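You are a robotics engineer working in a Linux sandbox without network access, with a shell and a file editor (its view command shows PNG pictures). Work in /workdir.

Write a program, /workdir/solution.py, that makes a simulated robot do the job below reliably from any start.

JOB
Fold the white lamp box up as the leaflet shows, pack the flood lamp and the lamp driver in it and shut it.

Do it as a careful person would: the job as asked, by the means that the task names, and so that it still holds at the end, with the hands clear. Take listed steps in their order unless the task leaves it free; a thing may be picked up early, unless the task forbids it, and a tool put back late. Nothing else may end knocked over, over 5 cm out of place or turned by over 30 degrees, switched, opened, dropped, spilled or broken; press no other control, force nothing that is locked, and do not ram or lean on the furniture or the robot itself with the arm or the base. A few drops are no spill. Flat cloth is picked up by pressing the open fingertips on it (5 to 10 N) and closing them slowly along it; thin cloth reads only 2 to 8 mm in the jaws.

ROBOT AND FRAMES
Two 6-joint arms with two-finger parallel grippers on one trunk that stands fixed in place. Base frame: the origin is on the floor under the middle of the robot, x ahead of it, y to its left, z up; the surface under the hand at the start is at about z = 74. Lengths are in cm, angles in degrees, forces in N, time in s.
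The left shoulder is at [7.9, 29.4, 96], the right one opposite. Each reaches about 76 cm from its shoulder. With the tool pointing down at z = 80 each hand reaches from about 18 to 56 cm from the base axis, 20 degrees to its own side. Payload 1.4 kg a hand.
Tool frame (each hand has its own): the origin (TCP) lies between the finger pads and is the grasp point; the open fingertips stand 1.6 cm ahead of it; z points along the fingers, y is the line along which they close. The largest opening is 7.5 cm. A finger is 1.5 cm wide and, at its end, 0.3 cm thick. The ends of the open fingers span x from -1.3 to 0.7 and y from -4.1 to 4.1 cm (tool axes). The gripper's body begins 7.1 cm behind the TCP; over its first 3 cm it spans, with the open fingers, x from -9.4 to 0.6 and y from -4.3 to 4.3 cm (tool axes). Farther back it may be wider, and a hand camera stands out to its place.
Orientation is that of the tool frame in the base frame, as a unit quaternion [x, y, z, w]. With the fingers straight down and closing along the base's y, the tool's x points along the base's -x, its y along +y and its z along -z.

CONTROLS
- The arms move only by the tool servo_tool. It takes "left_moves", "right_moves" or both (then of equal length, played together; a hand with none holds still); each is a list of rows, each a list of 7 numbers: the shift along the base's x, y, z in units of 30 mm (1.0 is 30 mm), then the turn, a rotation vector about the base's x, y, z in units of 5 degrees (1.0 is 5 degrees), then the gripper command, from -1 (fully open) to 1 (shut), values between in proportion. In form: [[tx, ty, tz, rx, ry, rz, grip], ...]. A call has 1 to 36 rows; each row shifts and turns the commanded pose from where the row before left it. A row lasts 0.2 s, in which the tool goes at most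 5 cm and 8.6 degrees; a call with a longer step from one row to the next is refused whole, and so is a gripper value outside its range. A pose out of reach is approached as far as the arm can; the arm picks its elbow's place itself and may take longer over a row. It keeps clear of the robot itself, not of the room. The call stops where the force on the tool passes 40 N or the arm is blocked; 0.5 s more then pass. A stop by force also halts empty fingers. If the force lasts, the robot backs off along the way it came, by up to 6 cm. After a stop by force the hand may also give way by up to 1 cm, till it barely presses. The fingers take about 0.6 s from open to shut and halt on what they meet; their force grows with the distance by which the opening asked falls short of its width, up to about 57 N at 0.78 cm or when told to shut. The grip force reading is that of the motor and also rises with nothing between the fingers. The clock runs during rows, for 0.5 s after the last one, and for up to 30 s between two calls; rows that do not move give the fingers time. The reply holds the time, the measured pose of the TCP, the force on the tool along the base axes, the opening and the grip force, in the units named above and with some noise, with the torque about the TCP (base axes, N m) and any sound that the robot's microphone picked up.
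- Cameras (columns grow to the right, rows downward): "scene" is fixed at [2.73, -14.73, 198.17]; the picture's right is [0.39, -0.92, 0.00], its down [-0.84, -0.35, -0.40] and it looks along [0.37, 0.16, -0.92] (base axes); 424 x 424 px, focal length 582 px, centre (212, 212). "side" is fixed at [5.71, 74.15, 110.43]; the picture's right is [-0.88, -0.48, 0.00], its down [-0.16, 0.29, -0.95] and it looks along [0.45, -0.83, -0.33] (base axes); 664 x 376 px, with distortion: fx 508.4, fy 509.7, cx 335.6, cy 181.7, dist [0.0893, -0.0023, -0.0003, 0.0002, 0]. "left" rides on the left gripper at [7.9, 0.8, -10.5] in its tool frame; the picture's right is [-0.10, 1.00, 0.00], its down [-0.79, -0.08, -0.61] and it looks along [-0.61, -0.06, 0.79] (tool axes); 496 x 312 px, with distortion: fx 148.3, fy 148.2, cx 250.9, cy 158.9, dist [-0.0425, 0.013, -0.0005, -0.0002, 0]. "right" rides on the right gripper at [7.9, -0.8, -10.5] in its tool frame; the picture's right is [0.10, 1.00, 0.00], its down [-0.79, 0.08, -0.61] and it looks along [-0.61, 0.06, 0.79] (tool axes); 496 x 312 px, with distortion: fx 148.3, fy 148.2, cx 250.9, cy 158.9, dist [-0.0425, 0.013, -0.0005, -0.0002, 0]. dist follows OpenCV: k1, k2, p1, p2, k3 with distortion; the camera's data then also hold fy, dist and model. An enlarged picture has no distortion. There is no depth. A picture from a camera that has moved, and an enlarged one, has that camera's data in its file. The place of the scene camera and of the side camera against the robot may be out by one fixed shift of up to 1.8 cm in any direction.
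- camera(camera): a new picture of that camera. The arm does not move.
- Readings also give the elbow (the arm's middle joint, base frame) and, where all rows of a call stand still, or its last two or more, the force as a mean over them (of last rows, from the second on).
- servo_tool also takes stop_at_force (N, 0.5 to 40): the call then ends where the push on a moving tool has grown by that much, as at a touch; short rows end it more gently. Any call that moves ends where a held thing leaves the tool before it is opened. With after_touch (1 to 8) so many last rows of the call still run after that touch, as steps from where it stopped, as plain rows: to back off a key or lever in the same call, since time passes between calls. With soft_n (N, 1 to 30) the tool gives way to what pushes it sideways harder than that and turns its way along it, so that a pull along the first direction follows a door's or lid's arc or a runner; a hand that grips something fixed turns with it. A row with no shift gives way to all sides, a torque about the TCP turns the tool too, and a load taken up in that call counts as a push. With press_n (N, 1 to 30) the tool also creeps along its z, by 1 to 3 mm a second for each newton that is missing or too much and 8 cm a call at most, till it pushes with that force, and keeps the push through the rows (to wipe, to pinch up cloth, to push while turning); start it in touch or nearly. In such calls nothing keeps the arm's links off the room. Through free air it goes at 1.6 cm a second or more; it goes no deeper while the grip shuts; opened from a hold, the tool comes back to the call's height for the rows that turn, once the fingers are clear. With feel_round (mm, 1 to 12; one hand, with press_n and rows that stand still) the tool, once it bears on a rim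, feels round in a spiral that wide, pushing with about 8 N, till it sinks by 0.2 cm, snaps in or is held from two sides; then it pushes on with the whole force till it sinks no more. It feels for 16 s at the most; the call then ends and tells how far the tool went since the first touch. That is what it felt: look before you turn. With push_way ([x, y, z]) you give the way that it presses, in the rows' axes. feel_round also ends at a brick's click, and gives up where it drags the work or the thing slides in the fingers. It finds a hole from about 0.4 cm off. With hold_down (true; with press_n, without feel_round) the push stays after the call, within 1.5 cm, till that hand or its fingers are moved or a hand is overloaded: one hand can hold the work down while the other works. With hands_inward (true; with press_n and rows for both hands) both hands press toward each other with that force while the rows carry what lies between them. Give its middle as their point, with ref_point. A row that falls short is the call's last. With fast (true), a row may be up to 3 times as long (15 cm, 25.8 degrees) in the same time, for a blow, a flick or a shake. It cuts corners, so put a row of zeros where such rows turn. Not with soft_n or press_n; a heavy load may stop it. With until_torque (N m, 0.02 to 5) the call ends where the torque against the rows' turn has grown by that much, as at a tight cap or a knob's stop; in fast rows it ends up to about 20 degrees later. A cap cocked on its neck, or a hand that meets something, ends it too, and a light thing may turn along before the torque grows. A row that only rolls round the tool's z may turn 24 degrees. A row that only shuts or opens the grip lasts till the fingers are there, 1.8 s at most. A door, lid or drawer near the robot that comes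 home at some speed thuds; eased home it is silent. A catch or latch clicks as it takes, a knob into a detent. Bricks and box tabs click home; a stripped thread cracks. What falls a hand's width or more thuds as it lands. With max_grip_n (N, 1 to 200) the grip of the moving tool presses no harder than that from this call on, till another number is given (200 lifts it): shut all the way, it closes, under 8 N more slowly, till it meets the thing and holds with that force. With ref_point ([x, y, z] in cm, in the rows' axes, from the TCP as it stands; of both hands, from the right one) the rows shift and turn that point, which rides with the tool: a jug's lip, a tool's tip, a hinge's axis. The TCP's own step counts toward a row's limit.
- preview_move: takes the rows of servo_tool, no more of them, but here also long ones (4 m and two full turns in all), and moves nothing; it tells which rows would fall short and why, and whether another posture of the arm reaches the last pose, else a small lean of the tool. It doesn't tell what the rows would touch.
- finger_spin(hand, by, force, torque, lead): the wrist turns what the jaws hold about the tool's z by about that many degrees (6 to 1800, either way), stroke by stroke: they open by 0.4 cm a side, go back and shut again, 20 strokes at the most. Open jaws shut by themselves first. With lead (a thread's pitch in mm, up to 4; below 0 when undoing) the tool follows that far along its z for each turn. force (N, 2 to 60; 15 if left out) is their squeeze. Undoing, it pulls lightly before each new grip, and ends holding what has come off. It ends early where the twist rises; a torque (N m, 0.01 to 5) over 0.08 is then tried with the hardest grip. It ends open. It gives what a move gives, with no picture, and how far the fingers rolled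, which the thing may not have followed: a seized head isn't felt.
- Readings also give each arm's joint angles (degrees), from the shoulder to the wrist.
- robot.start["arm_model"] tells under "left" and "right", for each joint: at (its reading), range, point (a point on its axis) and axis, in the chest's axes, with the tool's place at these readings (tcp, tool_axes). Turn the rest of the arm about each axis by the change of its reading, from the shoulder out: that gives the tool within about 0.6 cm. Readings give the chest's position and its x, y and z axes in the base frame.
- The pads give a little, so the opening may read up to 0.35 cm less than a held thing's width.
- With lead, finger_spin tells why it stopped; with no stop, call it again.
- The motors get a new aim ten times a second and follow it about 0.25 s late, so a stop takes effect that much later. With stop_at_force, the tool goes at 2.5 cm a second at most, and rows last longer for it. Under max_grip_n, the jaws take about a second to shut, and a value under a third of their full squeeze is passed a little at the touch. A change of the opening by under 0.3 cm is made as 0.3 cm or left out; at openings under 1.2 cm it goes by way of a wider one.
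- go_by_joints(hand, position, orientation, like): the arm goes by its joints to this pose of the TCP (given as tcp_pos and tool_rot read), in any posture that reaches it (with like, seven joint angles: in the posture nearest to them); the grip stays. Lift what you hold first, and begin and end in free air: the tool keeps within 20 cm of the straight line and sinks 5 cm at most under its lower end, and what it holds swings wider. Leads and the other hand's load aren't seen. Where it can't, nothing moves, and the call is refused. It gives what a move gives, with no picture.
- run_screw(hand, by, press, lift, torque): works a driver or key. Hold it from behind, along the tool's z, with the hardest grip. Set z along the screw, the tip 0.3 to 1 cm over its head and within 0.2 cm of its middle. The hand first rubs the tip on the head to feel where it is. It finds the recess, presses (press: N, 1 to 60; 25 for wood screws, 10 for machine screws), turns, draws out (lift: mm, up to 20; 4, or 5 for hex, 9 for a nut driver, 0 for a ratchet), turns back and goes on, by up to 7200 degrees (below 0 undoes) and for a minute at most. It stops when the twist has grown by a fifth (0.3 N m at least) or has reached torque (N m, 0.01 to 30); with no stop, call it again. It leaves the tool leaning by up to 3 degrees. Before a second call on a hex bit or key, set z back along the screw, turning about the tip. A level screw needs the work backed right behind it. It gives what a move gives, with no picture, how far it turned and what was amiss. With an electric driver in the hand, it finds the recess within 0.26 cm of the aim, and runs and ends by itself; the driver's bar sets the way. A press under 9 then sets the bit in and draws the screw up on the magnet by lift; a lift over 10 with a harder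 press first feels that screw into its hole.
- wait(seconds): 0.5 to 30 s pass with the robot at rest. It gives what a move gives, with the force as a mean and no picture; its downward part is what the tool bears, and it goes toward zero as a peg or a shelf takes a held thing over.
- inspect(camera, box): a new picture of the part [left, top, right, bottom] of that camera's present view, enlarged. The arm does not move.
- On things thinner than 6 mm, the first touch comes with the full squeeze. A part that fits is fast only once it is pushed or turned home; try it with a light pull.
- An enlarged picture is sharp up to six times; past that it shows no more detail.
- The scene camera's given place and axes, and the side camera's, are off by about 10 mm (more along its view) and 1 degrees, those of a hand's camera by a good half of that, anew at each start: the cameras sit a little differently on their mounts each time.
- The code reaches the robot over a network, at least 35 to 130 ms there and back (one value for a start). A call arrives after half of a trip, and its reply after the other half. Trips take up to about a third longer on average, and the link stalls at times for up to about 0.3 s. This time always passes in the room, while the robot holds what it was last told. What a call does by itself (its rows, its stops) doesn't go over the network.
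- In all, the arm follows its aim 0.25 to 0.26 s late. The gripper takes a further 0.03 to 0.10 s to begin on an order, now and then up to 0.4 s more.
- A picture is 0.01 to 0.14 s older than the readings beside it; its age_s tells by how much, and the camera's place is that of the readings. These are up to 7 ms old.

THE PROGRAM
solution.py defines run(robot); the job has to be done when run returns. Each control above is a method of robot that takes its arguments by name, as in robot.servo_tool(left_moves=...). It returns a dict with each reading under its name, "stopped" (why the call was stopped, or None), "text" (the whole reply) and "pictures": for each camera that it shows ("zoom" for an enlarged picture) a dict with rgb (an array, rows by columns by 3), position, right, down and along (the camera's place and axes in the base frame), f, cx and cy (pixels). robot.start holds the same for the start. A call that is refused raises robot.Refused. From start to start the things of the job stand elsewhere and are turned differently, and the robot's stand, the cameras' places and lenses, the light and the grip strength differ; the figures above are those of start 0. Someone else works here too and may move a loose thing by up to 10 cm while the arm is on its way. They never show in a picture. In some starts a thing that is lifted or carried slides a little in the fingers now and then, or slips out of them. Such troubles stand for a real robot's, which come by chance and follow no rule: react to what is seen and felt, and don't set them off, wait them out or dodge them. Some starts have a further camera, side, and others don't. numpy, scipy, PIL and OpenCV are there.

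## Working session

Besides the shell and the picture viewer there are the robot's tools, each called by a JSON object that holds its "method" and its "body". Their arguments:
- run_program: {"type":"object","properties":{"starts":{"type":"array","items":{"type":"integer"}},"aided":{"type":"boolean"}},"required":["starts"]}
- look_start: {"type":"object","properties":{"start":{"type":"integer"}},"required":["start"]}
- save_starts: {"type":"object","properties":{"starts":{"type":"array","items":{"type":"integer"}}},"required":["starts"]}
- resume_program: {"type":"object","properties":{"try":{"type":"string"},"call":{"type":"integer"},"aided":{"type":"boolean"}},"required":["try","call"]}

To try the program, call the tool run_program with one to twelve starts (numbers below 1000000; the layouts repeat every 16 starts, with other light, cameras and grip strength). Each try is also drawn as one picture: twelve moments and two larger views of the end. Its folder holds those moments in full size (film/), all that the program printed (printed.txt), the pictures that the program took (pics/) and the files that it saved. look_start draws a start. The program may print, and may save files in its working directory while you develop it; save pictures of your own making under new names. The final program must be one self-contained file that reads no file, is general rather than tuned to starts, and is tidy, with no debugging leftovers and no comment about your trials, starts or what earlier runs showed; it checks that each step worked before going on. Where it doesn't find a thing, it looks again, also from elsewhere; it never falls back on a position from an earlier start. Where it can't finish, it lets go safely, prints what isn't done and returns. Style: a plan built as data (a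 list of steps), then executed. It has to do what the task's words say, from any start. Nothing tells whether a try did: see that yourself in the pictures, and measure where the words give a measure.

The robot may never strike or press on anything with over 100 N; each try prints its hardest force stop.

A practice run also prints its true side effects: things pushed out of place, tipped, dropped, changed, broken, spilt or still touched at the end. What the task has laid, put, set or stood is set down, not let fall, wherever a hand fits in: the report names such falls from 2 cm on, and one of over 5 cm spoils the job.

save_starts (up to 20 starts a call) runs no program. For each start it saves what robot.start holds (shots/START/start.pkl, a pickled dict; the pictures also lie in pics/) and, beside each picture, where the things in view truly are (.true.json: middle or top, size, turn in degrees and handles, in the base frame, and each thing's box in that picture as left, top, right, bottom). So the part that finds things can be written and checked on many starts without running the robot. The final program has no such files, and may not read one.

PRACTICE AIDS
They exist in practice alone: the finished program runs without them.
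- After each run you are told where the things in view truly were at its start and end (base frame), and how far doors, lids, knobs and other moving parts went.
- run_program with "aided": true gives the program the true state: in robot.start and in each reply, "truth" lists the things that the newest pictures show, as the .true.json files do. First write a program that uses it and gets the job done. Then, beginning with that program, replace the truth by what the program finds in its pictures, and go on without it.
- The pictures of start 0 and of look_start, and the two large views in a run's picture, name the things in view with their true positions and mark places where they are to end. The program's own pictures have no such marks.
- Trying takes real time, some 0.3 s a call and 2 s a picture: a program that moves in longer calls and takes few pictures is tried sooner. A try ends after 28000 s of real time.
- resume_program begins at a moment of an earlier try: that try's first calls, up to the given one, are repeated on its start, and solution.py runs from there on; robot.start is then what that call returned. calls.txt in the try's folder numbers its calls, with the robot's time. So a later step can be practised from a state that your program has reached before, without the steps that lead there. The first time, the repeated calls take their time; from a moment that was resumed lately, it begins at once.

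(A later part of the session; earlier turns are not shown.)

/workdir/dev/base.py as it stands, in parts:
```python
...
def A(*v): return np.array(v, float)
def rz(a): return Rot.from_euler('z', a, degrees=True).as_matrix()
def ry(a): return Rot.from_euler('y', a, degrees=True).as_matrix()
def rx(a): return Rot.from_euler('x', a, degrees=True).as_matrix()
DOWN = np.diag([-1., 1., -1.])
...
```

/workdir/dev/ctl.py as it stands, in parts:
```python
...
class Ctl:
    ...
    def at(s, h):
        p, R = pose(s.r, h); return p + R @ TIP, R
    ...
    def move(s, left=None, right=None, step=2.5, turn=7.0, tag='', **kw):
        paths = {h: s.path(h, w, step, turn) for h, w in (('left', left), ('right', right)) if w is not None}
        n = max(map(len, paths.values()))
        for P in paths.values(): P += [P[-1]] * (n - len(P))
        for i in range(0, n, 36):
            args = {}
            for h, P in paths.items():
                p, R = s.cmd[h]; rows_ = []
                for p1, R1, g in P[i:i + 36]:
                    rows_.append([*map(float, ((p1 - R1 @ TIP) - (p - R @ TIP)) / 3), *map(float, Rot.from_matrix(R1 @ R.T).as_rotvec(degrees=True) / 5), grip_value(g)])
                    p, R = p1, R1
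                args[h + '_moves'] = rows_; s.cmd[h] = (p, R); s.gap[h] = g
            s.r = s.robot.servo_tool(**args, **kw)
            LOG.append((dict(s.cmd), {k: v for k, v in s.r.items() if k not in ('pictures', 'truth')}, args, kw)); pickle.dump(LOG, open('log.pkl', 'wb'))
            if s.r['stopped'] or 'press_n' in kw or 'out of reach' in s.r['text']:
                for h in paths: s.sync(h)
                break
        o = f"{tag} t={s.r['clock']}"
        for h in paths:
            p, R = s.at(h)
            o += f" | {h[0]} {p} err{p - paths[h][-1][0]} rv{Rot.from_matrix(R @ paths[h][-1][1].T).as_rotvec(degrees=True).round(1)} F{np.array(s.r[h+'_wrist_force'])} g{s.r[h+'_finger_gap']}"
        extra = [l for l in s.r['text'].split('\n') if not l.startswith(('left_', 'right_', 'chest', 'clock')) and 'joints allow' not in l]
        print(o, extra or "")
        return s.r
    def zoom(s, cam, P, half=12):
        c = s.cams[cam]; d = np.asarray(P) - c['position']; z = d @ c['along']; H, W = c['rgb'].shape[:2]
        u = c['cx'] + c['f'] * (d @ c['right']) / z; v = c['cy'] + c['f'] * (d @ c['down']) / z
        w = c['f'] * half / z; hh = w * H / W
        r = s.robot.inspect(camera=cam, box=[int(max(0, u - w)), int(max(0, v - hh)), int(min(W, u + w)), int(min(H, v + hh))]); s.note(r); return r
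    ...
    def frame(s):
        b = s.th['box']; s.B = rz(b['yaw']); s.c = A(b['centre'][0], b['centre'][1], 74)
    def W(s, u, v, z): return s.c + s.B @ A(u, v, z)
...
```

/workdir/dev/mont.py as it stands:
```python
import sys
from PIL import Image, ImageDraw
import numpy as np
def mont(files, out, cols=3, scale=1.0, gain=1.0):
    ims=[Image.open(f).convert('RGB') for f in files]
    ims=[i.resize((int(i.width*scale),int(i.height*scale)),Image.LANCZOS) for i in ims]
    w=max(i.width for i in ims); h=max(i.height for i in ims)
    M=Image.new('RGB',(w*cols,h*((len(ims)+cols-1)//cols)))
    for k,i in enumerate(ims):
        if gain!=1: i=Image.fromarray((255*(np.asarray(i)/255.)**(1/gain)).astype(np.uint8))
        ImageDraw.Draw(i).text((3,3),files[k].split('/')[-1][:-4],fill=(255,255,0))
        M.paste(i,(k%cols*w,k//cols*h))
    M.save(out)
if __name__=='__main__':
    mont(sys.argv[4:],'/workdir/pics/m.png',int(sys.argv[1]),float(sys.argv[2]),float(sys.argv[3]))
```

```bash
cd /workdir; cat runs/011_start6/printed.txt | cut -c1-250 | tr -s ' '; python3 dev/mont.py 4 0.55 1.6 $(ls runs/011_start6/pics/0*zoom.png)
```

```text
 t=4.4 | l [34.52 9.5 86.86] err[-0.52 0.36 0.21] rv[ 0.7 0.3 -0.3] F[-2. 0.6 -1.1] g7.49 | r [33.19 -6.83 85.86] err[-0.53 -0.55 -0.14] rv[-1.4 -0.3 0.7] F[-1.7 -0.3 -0.2] g0.0 
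 t=6.2 | l [35.5 9.15 76.35] err[0.46 0.01 0.7 ] rv[ 0.3 -0.8 -0.1] F[ 0.4 -0.2 1.1] g7.49 | r [33.73 -6.4 74.62] err[ 0.01 -0.12 1.62] rv[-0.2 0.5 -0. ] F[-1.2 -3.6 7.4] g0.0 
hold t=7.5 | r [33.7 -6.34 74.58] err[-0.02 -0.06 1.58] rv[-0.1 1. -0.4] F[ 0. -6.2 10.1] g0.0 
 t=9.1 | l [35.6 9.03 74.7 ] err[ 0.56 -0.1 0.85] rv[ 0.2 -0.9 -0.1] F[-0.4 0.5 5.2] g7.49 
 pad [-21.28 3.04 0.05]
 t=10.9 | l [35.48 8.19 74.44] err[-0.23 2.18 0.29] rv[ 3.2 0.2 -0.1] F[-1.2 4.8 2.9] g7.49 
 pad [-20.51 2.74 -0.01]
 t=12.1 | l [35.48 8.18 74.45] err[-0.23 2.17 -0.1 ] rv[ 3.5 0.3 -0. ] F[-1.2 4.9 0.9] g7.49 
 pad [-20.5 2.73 0.03]
 t=13.2 | l [35.49 8.19 74.49] err[-0.22 2.18 -0.46] rv[ 3.5 0.3 -0. ] F[-0.8 3.9 -0.3] g7.49 
 pad [-20.51 2.75 0.07]
 t=14.4 | l [35.4 8.18 74.55] err[-0.31 2.17 -0.8 ] rv[ 3.6 0.4 -0. ] F[0. 2.8 0.1] g7.49 
 pad [-20.52 2.65 0.13]
 T {} 36.3 -8.8 74.1 -78.0 0
 t=15.9 | l [35.26 8.17 74.75] err[-0.44 2.16 -1.2 ] rv[ 3.9 0.9 -0. ] F[-0.2 2.2 -0.8] g7.49 
 pad [-20.54 2.52 0.36]
 t=17.2 | l [35.27 6.76 76.38] err[-0.44 0.75 -1.27] rv[ 1.5 1.1 -0.1] F[-0.2 0.4 -0.3] g7.49 
 pad [-19.14 2.22 1.83]
 T {'low': 1} 36.3 -8.8 74.1 -78.0 0
 t=18.7 | l [35.39 6.35 78.79] err[-0.38 0.63 -1.36] rv[ 1.4 1.1 -0.2] F[-0.1 0.3 -0.7] g7.49 
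 pad [-18.71 2.26 4.24]
 T {'low': 1} 36.3 -8.8 74.1 -78.0 0
 t=20.4 | l [35.96 4.72 82.02] err[-0.08 0.31 -0.76] rv[1.8 1.3 0.3] F[ 1.5 -0.4 0.2] g7.49 
 pad [-16.86 2.45 6.86]
 T {'low': 1} 36.3 -8.8 74.1 -78.0 0
 t=21.9 | l [36.23 3.04 83.43] err[-0.17 0.31 -0.94] rv[ 2.1 1.2 -0.4] F[ 1.5 -0.1 -0.4] g7.49 
 pad [-14.91 2.39 7.69]
 T {'low': 1} 36.3 -8.8 74.1 -78.0 0
 t=24.3 | l [34.5 11.55 78.95] err[-0.03 -0.03 0.3 ] rv[-1.4 -0.2 0.5] F[-1.5 1.5 0.2] g7.49 
 pad [-23.96 2.44 4.21]
 T {'low': 1} 36.3 -8.8 74.1 -78.0 0
 T {'low': 1} 36.3 -8.8 74.1 -78.0 0
 
```

View /workdir/pics/m.png

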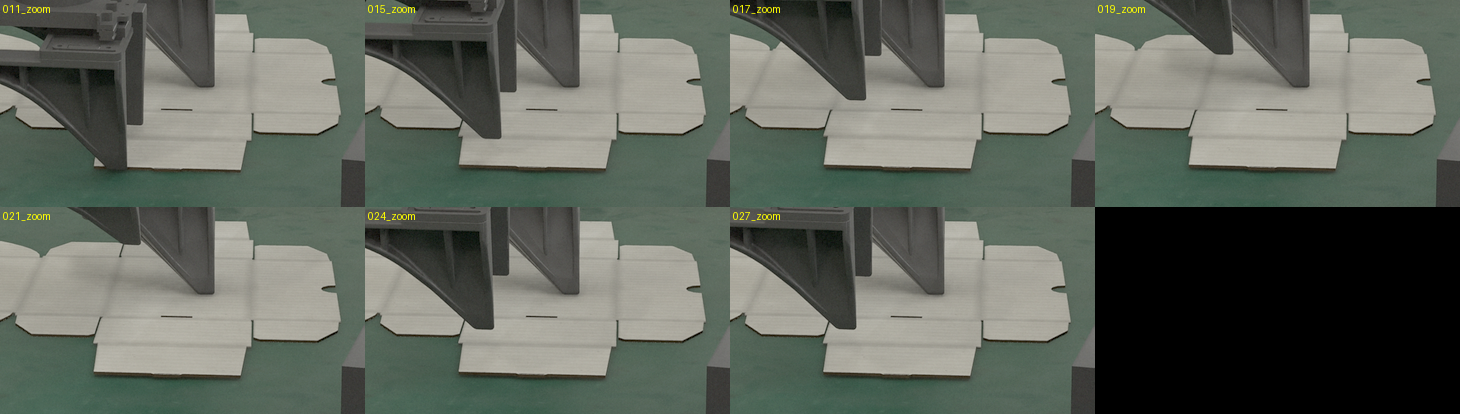

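```bash
cd /workdir; sed -i 's/        print(o, extra or "")/        if extra or not getattr(s, "quiet", 0): print(o, extra or "")/' dev/ctl.py; cat > dev/e7.py <<'EOF'
def run(robot):
    c = Ctl(robot); c.frame(); W = c.W; B = c.B
    RH = B @ ry(35) @ rz(90) @ DOWN
    V = 2.5
    c.move(left=[(W(-21.5, V, 12), B @ rz(90) @ DOWN, 0)], right=[(W(-5, -2, 12), RH, 0)])
    c.move(left=[(W(-21.5, V, 3),)], right=[(W(-5, -2, -1), RH, 0)])
    c.move(right=[(None,)] * 4, press_n=12, hold_down=True, tag='hold')
    c.quiet = 1
    for name, gap, off, th, roll, over in [('closed', 0, -0.2, 0, 0, 2.2), ('closed', 0, -0.2, 10, 0, 2.2), ('closed', 0, -0.2, -8, 0, 2.2), ('pad', 4, 2, 5, 0, 2.2), ('pad', 4, 2, 10, 0, 2.2), ('pad', 4, 2, 20, 0, 2.2),
                                     ('closed', 0, -0.2, 4, 15, 2.2), ('closed', 0, -0.2, 4, -15, 2.2), ('pad', 4, 2, 10, 15, 2.2), ('pad', 4, 2, 10, -15, 2.2), ('closed', 0, -0.2, 4, 0, 3.5), ('pad', 4, 2, 12, 0, 3.5), ('closed', 0, -0.2, 4, 0, 1.3), ('pad', 4, 2, 10, 0, 1.3)]:
        R = B @ ry(-th) @ rx(roll) @ rz(90) @ DOWN
        ref = A(0.55 * np.sign(roll), off, 0)
        def P(u, z): return W(u, V, z) - R @ ref, R, gap
        out = []
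        def M(way, **k):
            c.move(left=way, **k); p, R = c.at('left'); out.append(((p + R @ ref - c.c) @ B)[[0, 2]])
        U = -20.6 + over; up = over * np.tan(np.radians(th))
        M([P(-21.5, 2)])
        M([P(-21.5, -1.2), P(-21.5, -0.8)], step=0.6)
        M([P(U, -0.8 + up), P(U, -0.5 + up), P(U, -0.2 + up), P(U, 0.1 + up)], step=0.8)
        M([P(U, 2.5 + up)], step=0.5)
        M([P(U, 3.5 + up)], step=0.5)
        print(name, th, roll, over, *out[1:])
        if out[-1][0] < -20.2: c.zoom('side', W(-18, 0, 2), 8)
        M([P(U, 0), P(-22.5, 0), P(-22.5, 4), P(-19.5, 4), P(-19.5, -1.3), P(-19.5, -1.3), P(-19.5, 2)], step=1.5)
    print(' ' * 1500)
EOF
cat dev/base.py dev/kin.py dev/ctl.py dev/e7.py > solution.py
```

```text
(no output)
```

{"method": "run_program", "body": {"starts": [6], "aided": true}}

```text
start 6: the program ran to its end; ended at 179 s after 88 calls; force stops 0; side effects: sales box is still touched; picture: runs/012_start6/film.png
truly, at the start (base frame, cm): white lamp box middle [36.3, -8.8, 74.1], turned -78.0 degrees; flood lamp middle [45.5, 28.2, 75.2], turned -37.0 degrees; white lamp box inside top [36.7, -8.8, 74.2], turned -78.0 degrees; lamp driver middle [42.7, -39.7, 74.9], turned -148.0 degrees; red plug middle [37.2, 54.6, 74.6], turned -90.0 degrees; red lead middle [27.9, 56.9, 74.3]; red plug middle [37.2, 59.3, 74.6], turned -90.0 degrees; white lamp box right inner wall middle [40.0, -26.8, 74.1], turned to -0.0 degrees (shut 90.0, open 0.0); white lamp box right front ear middle [30.6, -20.8, 74.1], turned to -0.0 degrees (shut 90.0, open 0.0); white lamp box right wall top middle [39.3, -23.6, 74.1], turned to -0.0 degrees (shut 90.0, open 0.0); white lamp box right outer wall middle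 [38.7, -20.3, 74.1], turned to -0.0 degrees (shut 90.0, open 0.0); white lamp box left inner wall middle [32.6, 9.1, 74.1], turned to -0.0 degrees (shut 90.0, open 0.0); white lamp box left wall top middle [33.3, 5.9, 74.1], turned to -0.0 degrees (shut 90.0, open 0.0); white lamp box front wall middle [28.3, -10.5, 74.1], turned to 0.0 degrees (shut 90.0, open 0.0); white lamp box right back ear middle [46.3, -17.6, 74.1], turned to 0.0 degrees (shut 90.0, open 0.0)
truly, at the end (base frame, cm): white lamp box middle [36.3, -8.1, 74.1], turned -78.0 degrees; flood lamp middle [45.5, 28.2, 75.2], turned -37.0 degrees; white lamp box inside top [36.7, -8.0, 74.2], turned -78.0 degrees; lamp driver middle [42.7, -39.7, 74.9], turned -148.0 degrees; white lamp box left inner wall middle [32.6, 9.8, 74.1], turned to 0.2 degrees (shut 90.0, open 0.0); white lamp box left wall top middle [33.3, 6.7, 74.1], turned to -0.2 degrees (shut 90.0, open 0.0); white lamp box left outer wall middle [34.0, 3.4, 74.1], turned to 0.0 degrees (shut 90.0, open 0.0); white lamp box front wall middle [28.3, -9.7, 74.1], turned to 0.1 degrees (shut 90.0, open 0.0); white lamp box left back ear middle [42.1, 3.9, 74.1], turned to 0.0 degrees (shut 90.0, open 0.0); white lamp box left front ear middle [26.3, 0.7, 74.1], turned to 0.0 degrees (shut 90.0, open 0.0); white lamp box back wall middle [44.4, -6.4, 74.1], turned to 0.0 degrees (shut 90.0, open 0.0); white lamp box right outer wall middle [38.7, -19.5, 74.1], turned to 0.1 degrees (shut 90.0, open 0.0); white lamp box right front ear middle [30.6, -20.0, 74.1], turned to 0.0 degrees (shut 90.0, open 0.0); white lamp box left lid wing middle [50.3, 5.1, 74.1], turned to 0.0 degrees (shut 90.0, open 0.0); white lamp box right back ear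 middle [46.3, -16.8, 74.1], turned to 0.0 degrees (shut 90.0, open 0.0); white lamp box lid middle [52.3, -4.8, 74.1], turned to -0.0 degrees (shut 90.0, open 0.0)
truly, parts that move: white lamp box right inner wall turns from 90 (shut) to 0 (open) degrees: -0 at the start, -0 to -0 on the way, -0 at the end; white lamp box right front ear turns from 90 (shut) to 0 (open) degrees: -0 at the start, -0 to -0 on the way, 0 at the end; white lamp box right wall top turns from 90 (shut) to 0 (open) degrees: -0 at the start, -0 to -0 on the way, -0 at the end; white lamp box right outer wall turns from 90 (shut) to 0 (open) degrees: -0 at the start, -0 to 0.1 on the way, 0.1 at the end; white lamp box left inner wall turns from 90 (shut) to 0 (open) degrees: -0 at the start, -0 to 6.1 on the way, 0.2 at the end; white lamp box left wall top turns from 90 (shut) to 0 (open) degrees: -0 at the start, -0.3 to 6.2 on the way, -0.2 at the end; white lamp box front wall turns from 90 (shut) to 0 (open) degrees: 0 at the start, 0 to 0.1 on the way, 0.1 at the end; white lamp box right back ear turns from 90 (shut) to 0 (open) degrees: 0 at the start, 0 to 0 on the way, 0 at the end
85]
closed -8 0 2.2 [-21.3   -0.11] [-20.82  -0.15] [-20.8    1.05] [-20.65   2.06]
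   T {'liw': 6, 'low': 3, 'lwt': 6} 36.3 -8.6 74.1 -78.0 0
pad 5 0 2.2 [-21.21   0.01] [-18.89   0.37] [-19.02   1.54] [-19.05   2.58]
pad 10 0 2.2 [-21.22   0.09] [-20.8    0.13] [-19.21   1.77] [-19.04   2.84]
pad 20 0 2.2 [-21.32   0.27] [-20.9   0.3] [-19.    2.2] [-18.89   3.26]
closed 4 15 2.2 [-21.05   0.15] [-20.79   0.11] [-20.43   1.44] [-19.02   2.77]
closed 4 -15 2.2 [-21.35   0.19] [-18.87   0.35] [-19.15   1.49] [-18.99   2.46]
pad 10 15 2.2 [-21.11   0.17] [-20.9    0.18] [-19.18   1.95] [-18.99   2.98]
pad 10 -15 2.2 [-21.46   0.19] [-18.77   0.45] [-19.04   1.76] [-19.03   2.58]
closed 4 0 3.5 [-21.12   0.21] [-17.5    0.41] [-17.68   1.54] [-17.79   2.43]
pad 12 0 3.5 [-21.16   0.28] [-17.48   0.57] [-17.65   2.12] [-17.64   2.97]
closed 4 0 1.3 [-20.69   0.2 ] [-19.88   0.27] [-19.88   1.44] [-19.89   2.33]
pad 10 0 1.3 [-21.09   0.25] [-19.68   0.37] [-19.81   1.71] [-19.89   2.67]
```

```bash
cd /workdir; cat runs/012_start6/printed.txt | cut -c1-250 | tr -s ' '
```

```text
 t=4.4 | l [33.83 12.96 86.44] err[-0.45 0.21 0.44] rv[-0. 0.5 -0.2] F[-2. 0.6 -1.2] g0.0 | r [32.88 -4.92 85.84] err[-0.42 -0.59 -0.16] rv[-1.5 -0.4 0.5] F[-1.6 -0.4 -0.2] g0.0 
 t=6.2 | l [34.85 12.41 77.62] err[ 0.57 -0.34 0.62] rv[-0.6 -0.6 -0.2] F[0.5 0. 1.1] g0.0 | r [33.28 -4.46 74.66] err[-0.02 -0.14 1.66] rv[-0.1 0.8 -0.1] F[-1.3 -3.9 7.6] g0.0 
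hold t=7.5 | r [33.26 -4.38 74.63] err[-0.04 -0.05 1.63] rv[ 0.2 0.9 -0.3] F[-0.1 -6.3 10. ] g0.0 
closed 0 0 2.2 [-21.06 -0.04] [-20.57 -0.03] [-20.53 1.24] [-19.22 2.37]
closed 10 0 2.2 [-21.25 0.12] [-20.63 0.15] [-19.01 1.88] [-19. 2.85]
closed -8 0 2.2 [-21.3 -0.11] [-20.82 -0.15] [-20.8 1.05] [-20.65 2.06]
 T {'liw': 6, 'low': 3, 'lwt': 6} 36.3 -8.6 74.1 -78.0 0
pad 5 0 2.2 [-21.21 0.01] [-18.89 0.37] [-19.02 1.54] [-19.05 2.58]
pad 10 0 2.2 [-21.22 0.09] [-20.8 0.13] [-19.21 1.77] [-19.04 2.84]
pad 20 0 2.2 [-21.32 0.27] [-20.9 0.3] [-19. 2.2] [-18.89 3.26]
closed 4 15 2.2 [-21.05 0.15] [-20.79 0.11] [-20.43 1.44] [-19.02 2.77]
closed 4 -15 2.2 [-21.35 0.19] [-18.87 0.35] [-19.15 1.49] [-18.99 2.46]
pad 10 15 2.2 [-21.11 0.17] [-20.9 0.18] [-19.18 1.95] [-18.99 2.98]
pad 10 -15 2.2 [-21.46 0.19] [-18.77 0.45] [-19.04 1.76] [-19.03 2.58]
closed 4 0 3.5 [-21.12 0.21] [-17.5 0.41] [-17.68 1.54] [-17.79 2.43]
pad 12 0 3.5 [-21.16 0.28] [-17.48 0.57] [-17.65 2.12] [-17.64 2.97]
closed 4 0 1.3 [-20.69 0.2 ] [-19.88 0.27] [-19.88 1.44] [-19.89 2.33]
pad 10 0 1.3 [-21.09 0.25] [-19.68 0.37] [-19.81 1.71] [-19.89 2.67]
 
```

```bash
cd /workdir
cat > dev/e8.py <<'EOF'
def run(robot):
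    c = Ctl(robot); c.frame(); W = c.W; B = c.B
    RH = B @ ry(35) @ rz(90) @ DOWN
    V = 2.5
    def Z(): c.zoom('side', W(-13, 0, 4), 13)
    c.move(left=[(W(-21.7, V, 12), B @ rz(90) @ DOWN, 0)], right=[(W(-2, -2, 12), RH, 0)])
    c.move(left=[(W(-21.7, V, 3),)], right=[(W(-2, -2, -1.3), RH, 0)])
    c.quiet = 1
    def P(u, z, th=-8):
        R = B @ ry(-th) @ rz(90) @ DOWN
        return W(u, V, z), R, 0
    def M(way, **k):
        c.move(left=way, **k); p, R = c.at('left'); print('     tip', (p - c.c) @ B, c.r['left_wrist_force'])
    M([P(-21.7, 2)])
    M([P(-21.7, -1.3), P(-21.7, -1)], step=0.6)
    M([P(-18.8, -1), P(-18.8, -0.7), P(-18.8, -0.4), P(-18.8, 0)], step=0.8)
    M([P(-18.8, 3)], step=0.5); Z()
    M([P(-17.8, 5, -4)], step=0.5); Z()
    M([P(-16, 6.5, 0)], step=0.5); Z()
    M([P(-14, 7, 10)], step=0.5); Z()
    M([P(-18, 5, 20), P(-23, 3, 20)], step=0.7); Z()
    for u, z, th in ((-14, 2, 35), (-11.5, 3, 35), (-9.5, 4, 35)):
        M([P(-22, 0.5, 35), P(-17, 1, 35), P(u, z, th)], step=1.2); Z()
        M([P(-22, 1.5, 35)], step=1.5); Z()
    robot.wait(seconds=15); Z()
    print(' ' * 1500)
EOF
cat dev/base.py dev/kin.py dev/ctl.py dev/e8.py > solution.py
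```

```text
(no output)
```

{"method": "run_program", "body": {"starts": [6], "aided": true}}

```text
start 6: the program ran to its end; ended at 53 s after 29 calls; force stops 0; side effects: sales box is still touched; picture: runs/013_start6/film.png
truly, at the start (base frame, cm): white lamp box middle [36.3, -8.8, 74.1], turned -78.0 degrees; flood lamp middle [45.5, 28.2, 75.2], turned -37.0 degrees; white lamp box inside top [36.7, -8.8, 74.2], turned -78.0 degrees; lamp driver middle [42.7, -39.7, 74.9], turned -148.0 degrees; red plug middle [37.2, 54.6, 74.6], turned -90.0 degrees; red lead middle [27.9, 56.9, 74.3]; red plug middle [37.2, 59.3, 74.6], turned -90.0 degrees; white lamp box right inner wall middle [40.0, -26.8, 74.1], turned to -0.0 degrees (shut 90.0, open 0.0); white lamp box right front ear middle [30.6, -20.8, 74.1], turned to -0.0 degrees (shut 90.0, open 0.0); white lamp box right wall top middle [39.3, -23.6, 74.1], turned to -0.0 degrees (shut 90.0, open 0.0); white lamp box right outer wall middle [38.7, -20.3, 74.1], turned to -0.0 degrees (shut 90.0, open 0.0); white lamp box left inner wall middle [32.6, 9.1, 74.1], turned to -0.0 degrees (shut 90.0, open 0.0); white lamp box left wall top middle [33.3, 5.9, 74.1], turned to -0.0 degrees (shut 90.0, open 0.0); white lamp box front wall middle [28.3, -10.5, 74.1], turned to 0.0 degrees (shut 90.0, open 0.0); white lamp box right back ear middle [46.3, -17.6, 74.1], turned to 0.0 degrees (shut 90.0, open 0.0)
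truly, at the end (base frame, cm): white lamp box middle [36.3, -8.7, 74.1], turned -78.0 degrees; flood lamp middle [45.5, 28.2, 75.2], turned -37.0 degrees; white lamp box inside top [36.7, -8.7, 74.2], turned -78.0 degrees; lamp driver middle [42.7, -39.7, 74.9], turned -148.0 degrees; white lamp box left inner wall middle [32.6, 9.2, 74.1], turned to -0.2 degrees (shut 90.0, open 0.0); white lamp box front wall middle [28.3, -10.4, 74.1], turned to 0.0 degrees (shut 90.0, open 0.0); white lamp box left wall top middle [33.3, 6.0, 74.1], turned to -0.3 degrees (shut 90.0, open 0.0); white lamp box back wall middle [44.3, -7.1, 74.1], turned to 0.0 degrees (shut 90.0, open 0.0); white lamp box left outer wall middle [34.0, 2.7, 74.1], turned to 0.3 degrees (shut 90.0, open 0.0); white lamp box left front ear middle [26.3, 0.0, 74.1], turned to 0.0 degrees (shut 90.0, open 0.0); white lamp box right outer wall middle [38.6, -20.2, 74.1], turned to 0.0 degrees (shut 90.0, open 0.0); white lamp box right front ear middle [30.5, -20.7, 74.1], turned to 0.0 degrees (shut 90.0, open 0.0); white lamp box left back ear middle [42.0, 3.2, 74.1], turned to 0.0 degrees (shut 90.0, open 0.0); white lamp box right back ear middle [46.3, -17.5, 74.1], turned to 0.0 degrees (shut 90.0, open 0.0); white lamp box right wall top middle [39.3, -23.5, 74.1], turned to -0.0 degrees (shut 90.0, open 0.0); white lamp box lid middle [52.3, -5.5, 74.1], turned to -0.0 degrees (shut 90.0, open 0.0)
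truly, parts that move: white lamp box right inner wall turns from 90 (shut) to 0 (open) degrees: -0 at the start, -0 to -0 on the way, -0 at the end; white lamp box right front ear turns from 90 (shut) to 0 (open) degrees: -0 at the start, -0 to -0 on the way, 0 at the end; white lamp box right wall top turns from 90 (shut) to 0 (open) degrees: -0 at the start, -0 to -0 on the way, -0 at the end; white lamp box right outer wall turns from 90 (shut) to 0 (open) degrees: -0 at the start, -0 to -0 on the way, 0 at the end; white lamp box left inner wall turns from 90 (shut) to 0 (open) degrees: -0 at the start, -0.2 to 4.6 on the way, -0.2 at the end; white lamp box left wall top turns from 90 (shut) to 0 (open) degrees: -0 at the start, -0.3 to 4.8 on the way, -0.3 at the end; white lamp box front wall turns from 90 (shut) to 0 (open) degrees: 0 at the start, 0 to 0 on the way, 0 at the end; white lamp box right back ear turns from 90 (shut) to 0 (open) degrees: 0 at the start, 0 to 0 on the way, 0 at the end
0.2, 3.2]
     tip [-20.84   2.38  -0.02] [-0.5, 4.3, -0.6]
     tip [-20.73   2.33   1.89] [0.4, 2.2, -0.7]
   T {'liw': 5, 'low': 4, 'lwt': 5} 36.3 -8.8 74.1 -78.0 0
     tip [-18.83   2.02   3.89] [0.3, 0.5, -1.2]
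   T {} 36.3 -8.8 74.1 -78.0 0
     tip [-17.12   2.01   5.36] [0.8, -0.2, -0.8]
   T {} 36.3 -8.8 74.1 -78.0 0
     tip [-14.33   2.31   6.2 ] [1.6, -1.0, 0.3]
   T {} 36.3 -8.8 74.1 -78.0 0
     tip [-23.22   2.06   2.45] [1.4, -0.4, -0.5]
   T {} 36.3 -8.8 74.1 -78.0 0
     tip [-14.15   2.41   2.57] [-0.3, 0.6, 0.5]
   T {} 36.3 -8.8 74.1 -78.0 0
     tip [-21.76   2.55   0.87] [1.1, -0.4, -1.1]
   T {} 36.3 -8.8 74.1 -78.0 0
     tip [-11.38   2.52   3.77] [-0.4, 1.1, 1.2]
   T {} 36.3 -8.8 74.1 -78.0 0
     tip [-21.9    2.73   0.86] [0.1, 0.2, -0.9]
   T {} 36.3 -8.8 74.1 -78.0 0
     tip [-9.31  2.62  4.74] [-1.7, 0.8, 0.4]
   T {} 36.3 -8.8 74.1 -78.0 0
     tip [-22.17   2.55   0.79] [1.4, 0.2, -1.2]
   T {} 36.3 -8.8 74.1 -78.0 0
   T {} 36.3 -8.7 74.1 -78.0 0
```

```bash
cd /workdir; cat runs/013_start6/printed.txt | cut -c1-250 | tr -s ' '; python3 dev/mont.py 4 0.55 1.6 $(ls runs/013_start6/pics/0*zoom.png)
```

```text
 t=4.2 | l [33.68 13.17 86.41] err[-0.55 0.22 0.41] rv[-0. 0.3 -0.3] F[-2. 0.6 -1.1] g0.0 | r [33.49 -7.81 85.84] err[-0.44 -0.55 -0.16] rv[-1.4 -0.3 0.7] F[-1.6 -0.2 -0.1] g0.0 
 t=6.0 | l [34.4 12.71 77.84] err[ 0.17 -0.23 0.84] rv[-0.6 -0.6 -0.2] F[0.5 0.1 1.1] g0.0 | r [33.98 -7.42 74.57] err[ 0.05 -0.16 1.87] rv[ 0.3 0.8 -0.3] F[-1.3 -4.5 9.6] g0.0 
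 tip [-21.23 2.49 2.4 ] [-0.8, 0.7, -0.1]
 tip [-21.51 2.57 -0.13] [-0.7, -0.2, 3.2]
 tip [-20.84 2.38 -0.02] [-0.5, 4.3, -0.6]
 tip [-20.73 2.33 1.89] [0.4, 2.2, -0.7]
 T {'liw': 5, 'low': 4, 'lwt': 5} 36.3 -8.8 74.1 -78.0 0
 tip [-18.83 2.02 3.89] [0.3, 0.5, -1.2]
 T {} 36.3 -8.8 74.1 -78.0 0
 tip [-17.12 2.01 5.36] [0.8, -0.2, -0.8]
 T {} 36.3 -8.8 74.1 -78.0 0
 tip [-14.33 2.31 6.2 ] [1.6, -1.0, 0.3]
 T {} 36.3 -8.8 74.1 -78.0 0
 tip [-23.22 2.06 2.45] [1.4, -0.4, -0.5]
 T {} 36.3 -8.8 74.1 -78.0 0
 tip [-14.15 2.41 2.57] [-0.3, 0.6, 0.5]
 T {} 36.3 -8.8 74.1 -78.0 0
 tip [-21.76 2.55 0.87] [1.1, -0.4, -1.1]
 T {} 36.3 -8.8 74.1 -78.0 0
 tip [-11.38 2.52 3.77] [-0.4, 1.1, 1.2]
 T {} 36.3 -8.8 74.1 -78.0 0
 tip [-21.9 2.73 0.86] [0.1, 0.2, -0.9]
 T {} 36.3 -8.8 74.1 -78.0 0
 tip [-9.31 2.62 4.74] [-1.7, 0.8, 0.4]
 T {} 36.3 -8.8 74.1 -78.0 0
 tip [-22.17 2.55 0.79] [1.4, 0.2, -1.2]
 T {} 36.3 -8.8 74.1 -78.0 0
 T {} 36.3 -8.7 74.1 -78.0 0
 
```

View /workdir/pics/m.png

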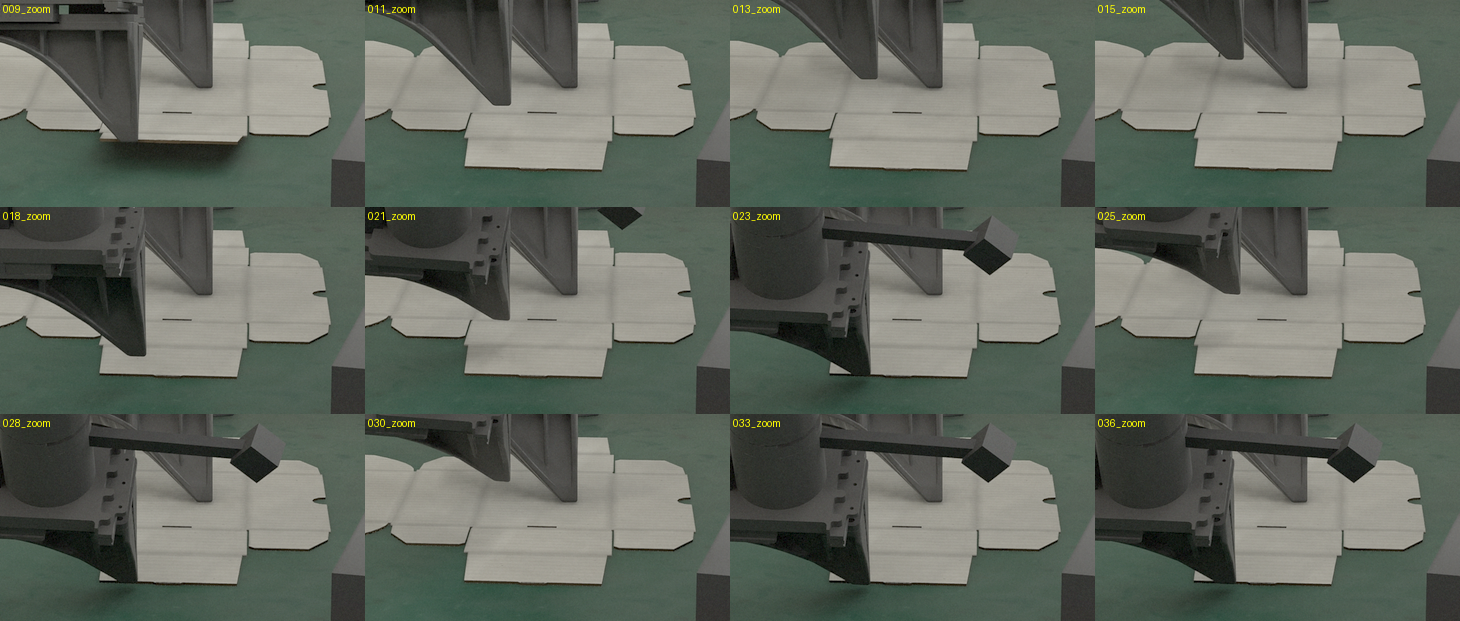

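```bash
cd /workdir; cat > dev/e9.py <<'EOF'
def run(robot):
    c = Ctl(robot); c.frame(); W = c.W; B = c.B
    RH = B @ ry(35) @ rz(90) @ DOWN
    V = 2.5
    def Z(): c.zoom('side', W(-13, 0, 4), 13)
    c.move(left=[(W(-21.7, V, 12), B @ rz(90) @ DOWN, 0)], right=[(W(0, -2, 12), RH, 0)])
    c.move(left=[(W(-21.7, V, 3),)], right=[(W(0, -2, -1.3), RH, 0)])
    c.quiet = 1
    def P(u, z, th=-6):
        R = B @ ry(-th) @ rz(90) @ DOWN
        return W(u, V, z), R, 0
    def M(way, **k):
        c.move(left=way, **k); p, R = c.at('left'); print('     tip', (p - c.c) @ B, c.r['left_wrist_force'])
    for way in ([P(-18.5, 3), P(-17, 6.5), P(-14.5, 9)], [P(-17.8, 3), P(-15, 6), P(-12, 7)], [P(-17.8, 3, -8), P(-15.5, 6, -14), P(-12.5, 8, -20)]):
        M([P(-21.7, 2)])
        M([P(-21.7, -1.3), P(-21.7, -1)], step=0.6)
        M([P(-18.8, -1), P(-18.8, -0.7), P(-18.8, -0.4), P(-18.8, -0.2)], step=0.8)
        M(way, step=4.8, turn=8); Z()
        M([P(-20, 9, 0), P(-24, 4, 0)], step=2); Z()
        if c.th['left inner wall']['now'] + c.th['left outer wall']['now'] > 3: break
    for u, z, th in ((-14, 2, 35), (-11.5, 3, 35), (-9.5, 4, 35)):
        M([P(-23, 0.3, 35), P(-17, 0.6, 35), P(u, z, th)], step=1.5); Z()
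        M([P(-22, 1.5, 35)], step=2); Z()
    robot.wait(seconds=10); Z()
    print(' ' * 1500)
EOF
cat dev/base.py dev/kin.py dev/ctl.py dev/e9.py > solution.py
```

```text
(no output)
```

{"method": "run_program", "body": {"starts": [6], "aided": true}}

```text
start 6: the program ran to its end; ended at 49 s after 30 calls; force stops 0; side effects: sales box is still touched; picture: runs/014_start6/film.png
truly, at the start (base frame, cm): white lamp box middle [36.3, -8.8, 74.1], turned -78.0 degrees; flood lamp middle [45.5, 28.2, 75.2], turned -37.0 degrees; white lamp box inside top [36.7, -8.8, 74.2], turned -78.0 degrees; lamp driver middle [42.7, -39.7, 74.9], turned -148.0 degrees; red plug middle [37.2, 54.6, 74.6], turned -90.0 degrees; red lead middle [27.9, 56.9, 74.3]; red plug middle [37.2, 59.3, 74.6], turned -90.0 degrees; white lamp box right inner wall middle [40.0, -26.8, 74.1], turned to -0.0 degrees (shut 90.0, open 0.0); white lamp box right front ear middle [30.6, -20.8, 74.1], turned to -0.0 degrees (shut 90.0, open 0.0); white lamp box right wall top middle [39.3, -23.6, 74.1], turned to -0.0 degrees (shut 90.0, open 0.0); white lamp box right outer wall middle [38.7, -20.3, 74.1], turned to -0.0 degrees (shut 90.0, open 0.0); white lamp box left inner wall middle [32.6, 9.1, 74.1], turned to -0.0 degrees (shut 90.0, open 0.0); white lamp box left wall top middle [33.3, 5.9, 74.1], turned to -0.0 degrees (shut 90.0, open 0.0); white lamp box front wall middle [28.3, -10.5, 74.1], turned to 0.0 degrees (shut 90.0, open 0.0); white lamp box right back ear middle [46.3, -17.6, 74.1], turned to 0.0 degrees (shut 90.0, open 0.0)
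truly, at the end (base frame, cm): white lamp box middle [36.3, -8.8, 74.1], turned -79.0 degrees; flood lamp middle [45.5, 28.2, 75.2], turned -37.0 degrees; white lamp box inside top [36.7, -8.7, 74.2], turned -79.0 degrees; lamp driver middle [42.7, -39.7, 74.9], turned -148.0 degrees; white lamp box front wall middle [28.3, -10.4, 74.1], turned to 0.1 degrees (shut 90.0, open 0.0); white lamp box left inner wall middle [33.2, 6.4, 77.5], turned to 20.9 degrees (shut 90.0, open 0.0); white lamp box left wall top middle [33.3, 5.8, 74.3], turned to 59.5 degrees (shut 90.0, open 0.0); white lamp box back wall middle [44.4, -7.2, 74.1], turned to 0.0 degrees (shut 90.0, open 0.0); white lamp box right outer wall middle [38.6, -20.3, 74.1], turned to 0.0 degrees (shut 90.0, open 0.0); white lamp box right front ear middle [30.5, -20.7, 74.1], turned to 0.0 degrees (shut 90.0, open 0.0); white lamp box left outer wall middle [34.0, 2.7, 74.1], turned to 0.0 degrees (shut 90.0, open 0.0); white lamp box right back ear middle [46.3, -17.6, 74.1], turned to 0.0 degrees (shut 90.0, open 0.0); white lamp box left front ear middle [26.3, 0.0, 74.1], turned to 0.0 degrees (shut 90.0, open 0.0); white lamp box right wall top middle [39.3, -23.5, 74.1], turned to -0.0 degrees (shut 90.0, open 0.0); white lamp box left back ear middle [42.1, 3.2, 74.1], turned to 0.0 degrees (shut 90.0, open 0.0); white lamp box right inner wall middle [39.9, -26.7, 74.1], turned to -0.0 degrees (shut 90.0, open 0.0)
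truly, parts that move: white lamp box right inner wall turns from 90 (shut) to 0 (open) degrees: -0 at the start, -0 to -0 on the way, -0 at the end; white lamp box right front ear turns from 90 (shut) to 0 (open) degrees: -0 at the start, -0 to -0 on the way, 0 at the end; white lamp box right wall top turns from 90 (shut) to 0 (open) degrees: -0 at the start, -0 to -0 on the way, -0 at the end; white lamp box right outer wall turns from 90 (shut) to 0 (open) degrees: -0 at the start, -0 to -0 on the way, 0 at the end; white lamp box left inner wall turns from 90 (shut) to 0 (open) degrees: -0 at the start, -0 to 32.1 on the way, 20.9 at the end; white lamp box left wall top turns from 90 (shut) to 0 (open) degrees: -0 at the start, -0 to 77.1 on the way, 59.5 at the end; white lamp box front wall turns from 90 (shut) to 0 (open) degrees: 0 at the start, 0 to 0.1 on the way, 0.1 at the end; white lamp box right back ear turns from 90 (shut) to 0 (open) degrees: 0 at the start, 0 to 0 on the way, 0 at the end
0.2]
     tip [-21.67   2.43  -0.09] [-0.7, 0.3, 4.9]
     tip [-21.09   2.29  -0.02] [-1.2, 4.0, 0.5]
     tip [-11.41   2.87   7.95] [-0.6, 0.4, 1.0]
   T {'liw': 19, 'lwt': 16} 36.3 -8.8 74.1 -78.0 0
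     tip [-24.27   2.01   4.04] [0.9, -0.7, -0.4]
   T {'liw': 19, 'lwt': 16} 36.3 -8.8 74.1 -78.0 0
     tip [-14.87   2.24   1.95] [-0.9, 3.1, 0.4]
   T {'liw': 32, 'low': 10, 'lwt': 32} 36.3 -8.8 74.1 -78.0 0
     tip [-22.08   2.61   0.89] [0.0, 0.1, -1.1]
   T {'liw': 21, 'lwt': 18} 36.3 -8.8 74.1 -78.0 0
     tip [-14.54   2.37   1.88] [-1.8, 9.2, 1.8]
   T {'liw': 30, 'low': 9, 'lwt': 39} 36.3 -8.8 74.1 -78.0 0
     tip [-22.29   2.62   0.77] [2.0, 0.2, -1.0]
   T {'liw': 21, 'low': 1, 'lwt': 18} 36.3 -8.8 74.1 -78.0 0
     tip [-14.11   2.07   2.18] [-2.5, 11.4, 3.0]
   T {'liw': 22, 'low': 11, 'lwt': 77} 36.3 -8.8 74.1 -79.0 0
     tip [-22.3    2.12   0.83] [1.2, -0.7, -1.6]
   T {'liw': 21, 'lwt': 60} 36.3 -8.8 74.1 -79.0 0
   T {'liw': 21, 'lwt': 60} 36.3 -8.8 74.1 -79.0 0
```

```bash
cd /workdir; cat runs/014_start6/printed.txt | cut -c1-250 | tr -s ' '; python3 dev/mont.py 4 0.5 1.6 $(ls runs/014_start6/pics/0*zoom.png)
```

```text
 t=4.2 | l [33.66 13.21 86.38] err[-0.58 0.26 0.38] rv[-0. 0.5 -0.2] F[-2. 0.6 -1.2] g0.0 | r [33.91 -9.76 85.91] err[-0.44 -0.54 -0.09] rv[-1.3 -0.3 0.7] F[-1.6 -0.2 -0.2] g0.0 
 t=6.0 | l [34.47 12.72 77.83] err[ 0.24 -0.22 0.83] rv[-0.6 -0.6 -0.1] F[0.6 0.1 1.1] g0.0 | r [34.37 -9.42 74.53] err[ 0.02 -0.21 1.83] rv[ 0.4 0.8 -0.3] F[-1.3 -4.3 9.6] g0.0 
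 tip [-21.36 2.32 2.28] [-1.1, 0.5, -0.1]
 tip [-21.49 2.58 -0.11] [-0.2, -0.3, 3.7]
 tip [-20.8 2.38 -0.06] [-1.0, 4.5, -0.3]
 tip [-14.33 2.99 8.45] [-0.6, 0.1, 0.1]
 T {'liw': 3, 'lwt': 3} 36.3 -8.8 74.1 -78.0 0
 tip [-24.03 2.4 4.06] [0.8, 0.0, -0.3]
 T {'liw': 3, 'lwt': 3} 36.3 -8.8 74.1 -78.0 0
 tip [-21.52 2.51 2.26] [-0.8, 0.5, 0.2]
 tip [-21.67 2.43 -0.09] [-0.7, 0.3, 4.9]
 tip [-21.09 2.29 -0.02] [-1.2, 4.0, 0.5]
 tip [-11.41 2.87 7.95] [-0.6, 0.4, 1.0]
 T {'liw': 19, 'lwt': 16} 36.3 -8.8 74.1 -78.0 0
 tip [-24.27 2.01 4.04] [0.9, -0.7, -0.4]
 T {'liw': 19, 'lwt': 16} 36.3 -8.8 74.1 -78.0 0
 tip [-14.87 2.24 1.95] [-0.9, 3.1, 0.4]
 T {'liw': 32, 'low': 10, 'lwt': 32} 36.3 -8.8 74.1 -78.0 0
 tip [-22.08 2.61 0.89] [0.0, 0.1, -1.1]
 T {'liw': 21, 'lwt': 18} 36.3 -8.8 74.1 -78.0 0
 tip [-14.54 2.37 1.88] [-1.8, 9.2, 1.8]
 T {'liw': 30, 'low': 9, 'lwt': 39} 36.3 -8.8 74.1 -78.0 0
 tip [-22.29 2.62 0.77] [2.0, 0.2, -1.0]
 T {'liw': 21, 'low': 1, 'lwt': 18} 36.3 -8.8 74.1 -78.0 0
 tip [-14.11 2.07 2.18] [-2.5, 11.4, 3.0]
 T {'liw': 22, 'low': 11, 'lwt': 77} 36.3 -8.8 74.1 -79.0 0
 tip [-22.3 2.12 0.83] [1.2, -0.7, -1.6]
 T {'liw': 21, 'lwt': 60} 36.3 -8.8 74.1 -79.0 0
 T {'liw': 21, 'lwt': 60} 36.3 -8.8 74.1 -79.0 0
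 
```

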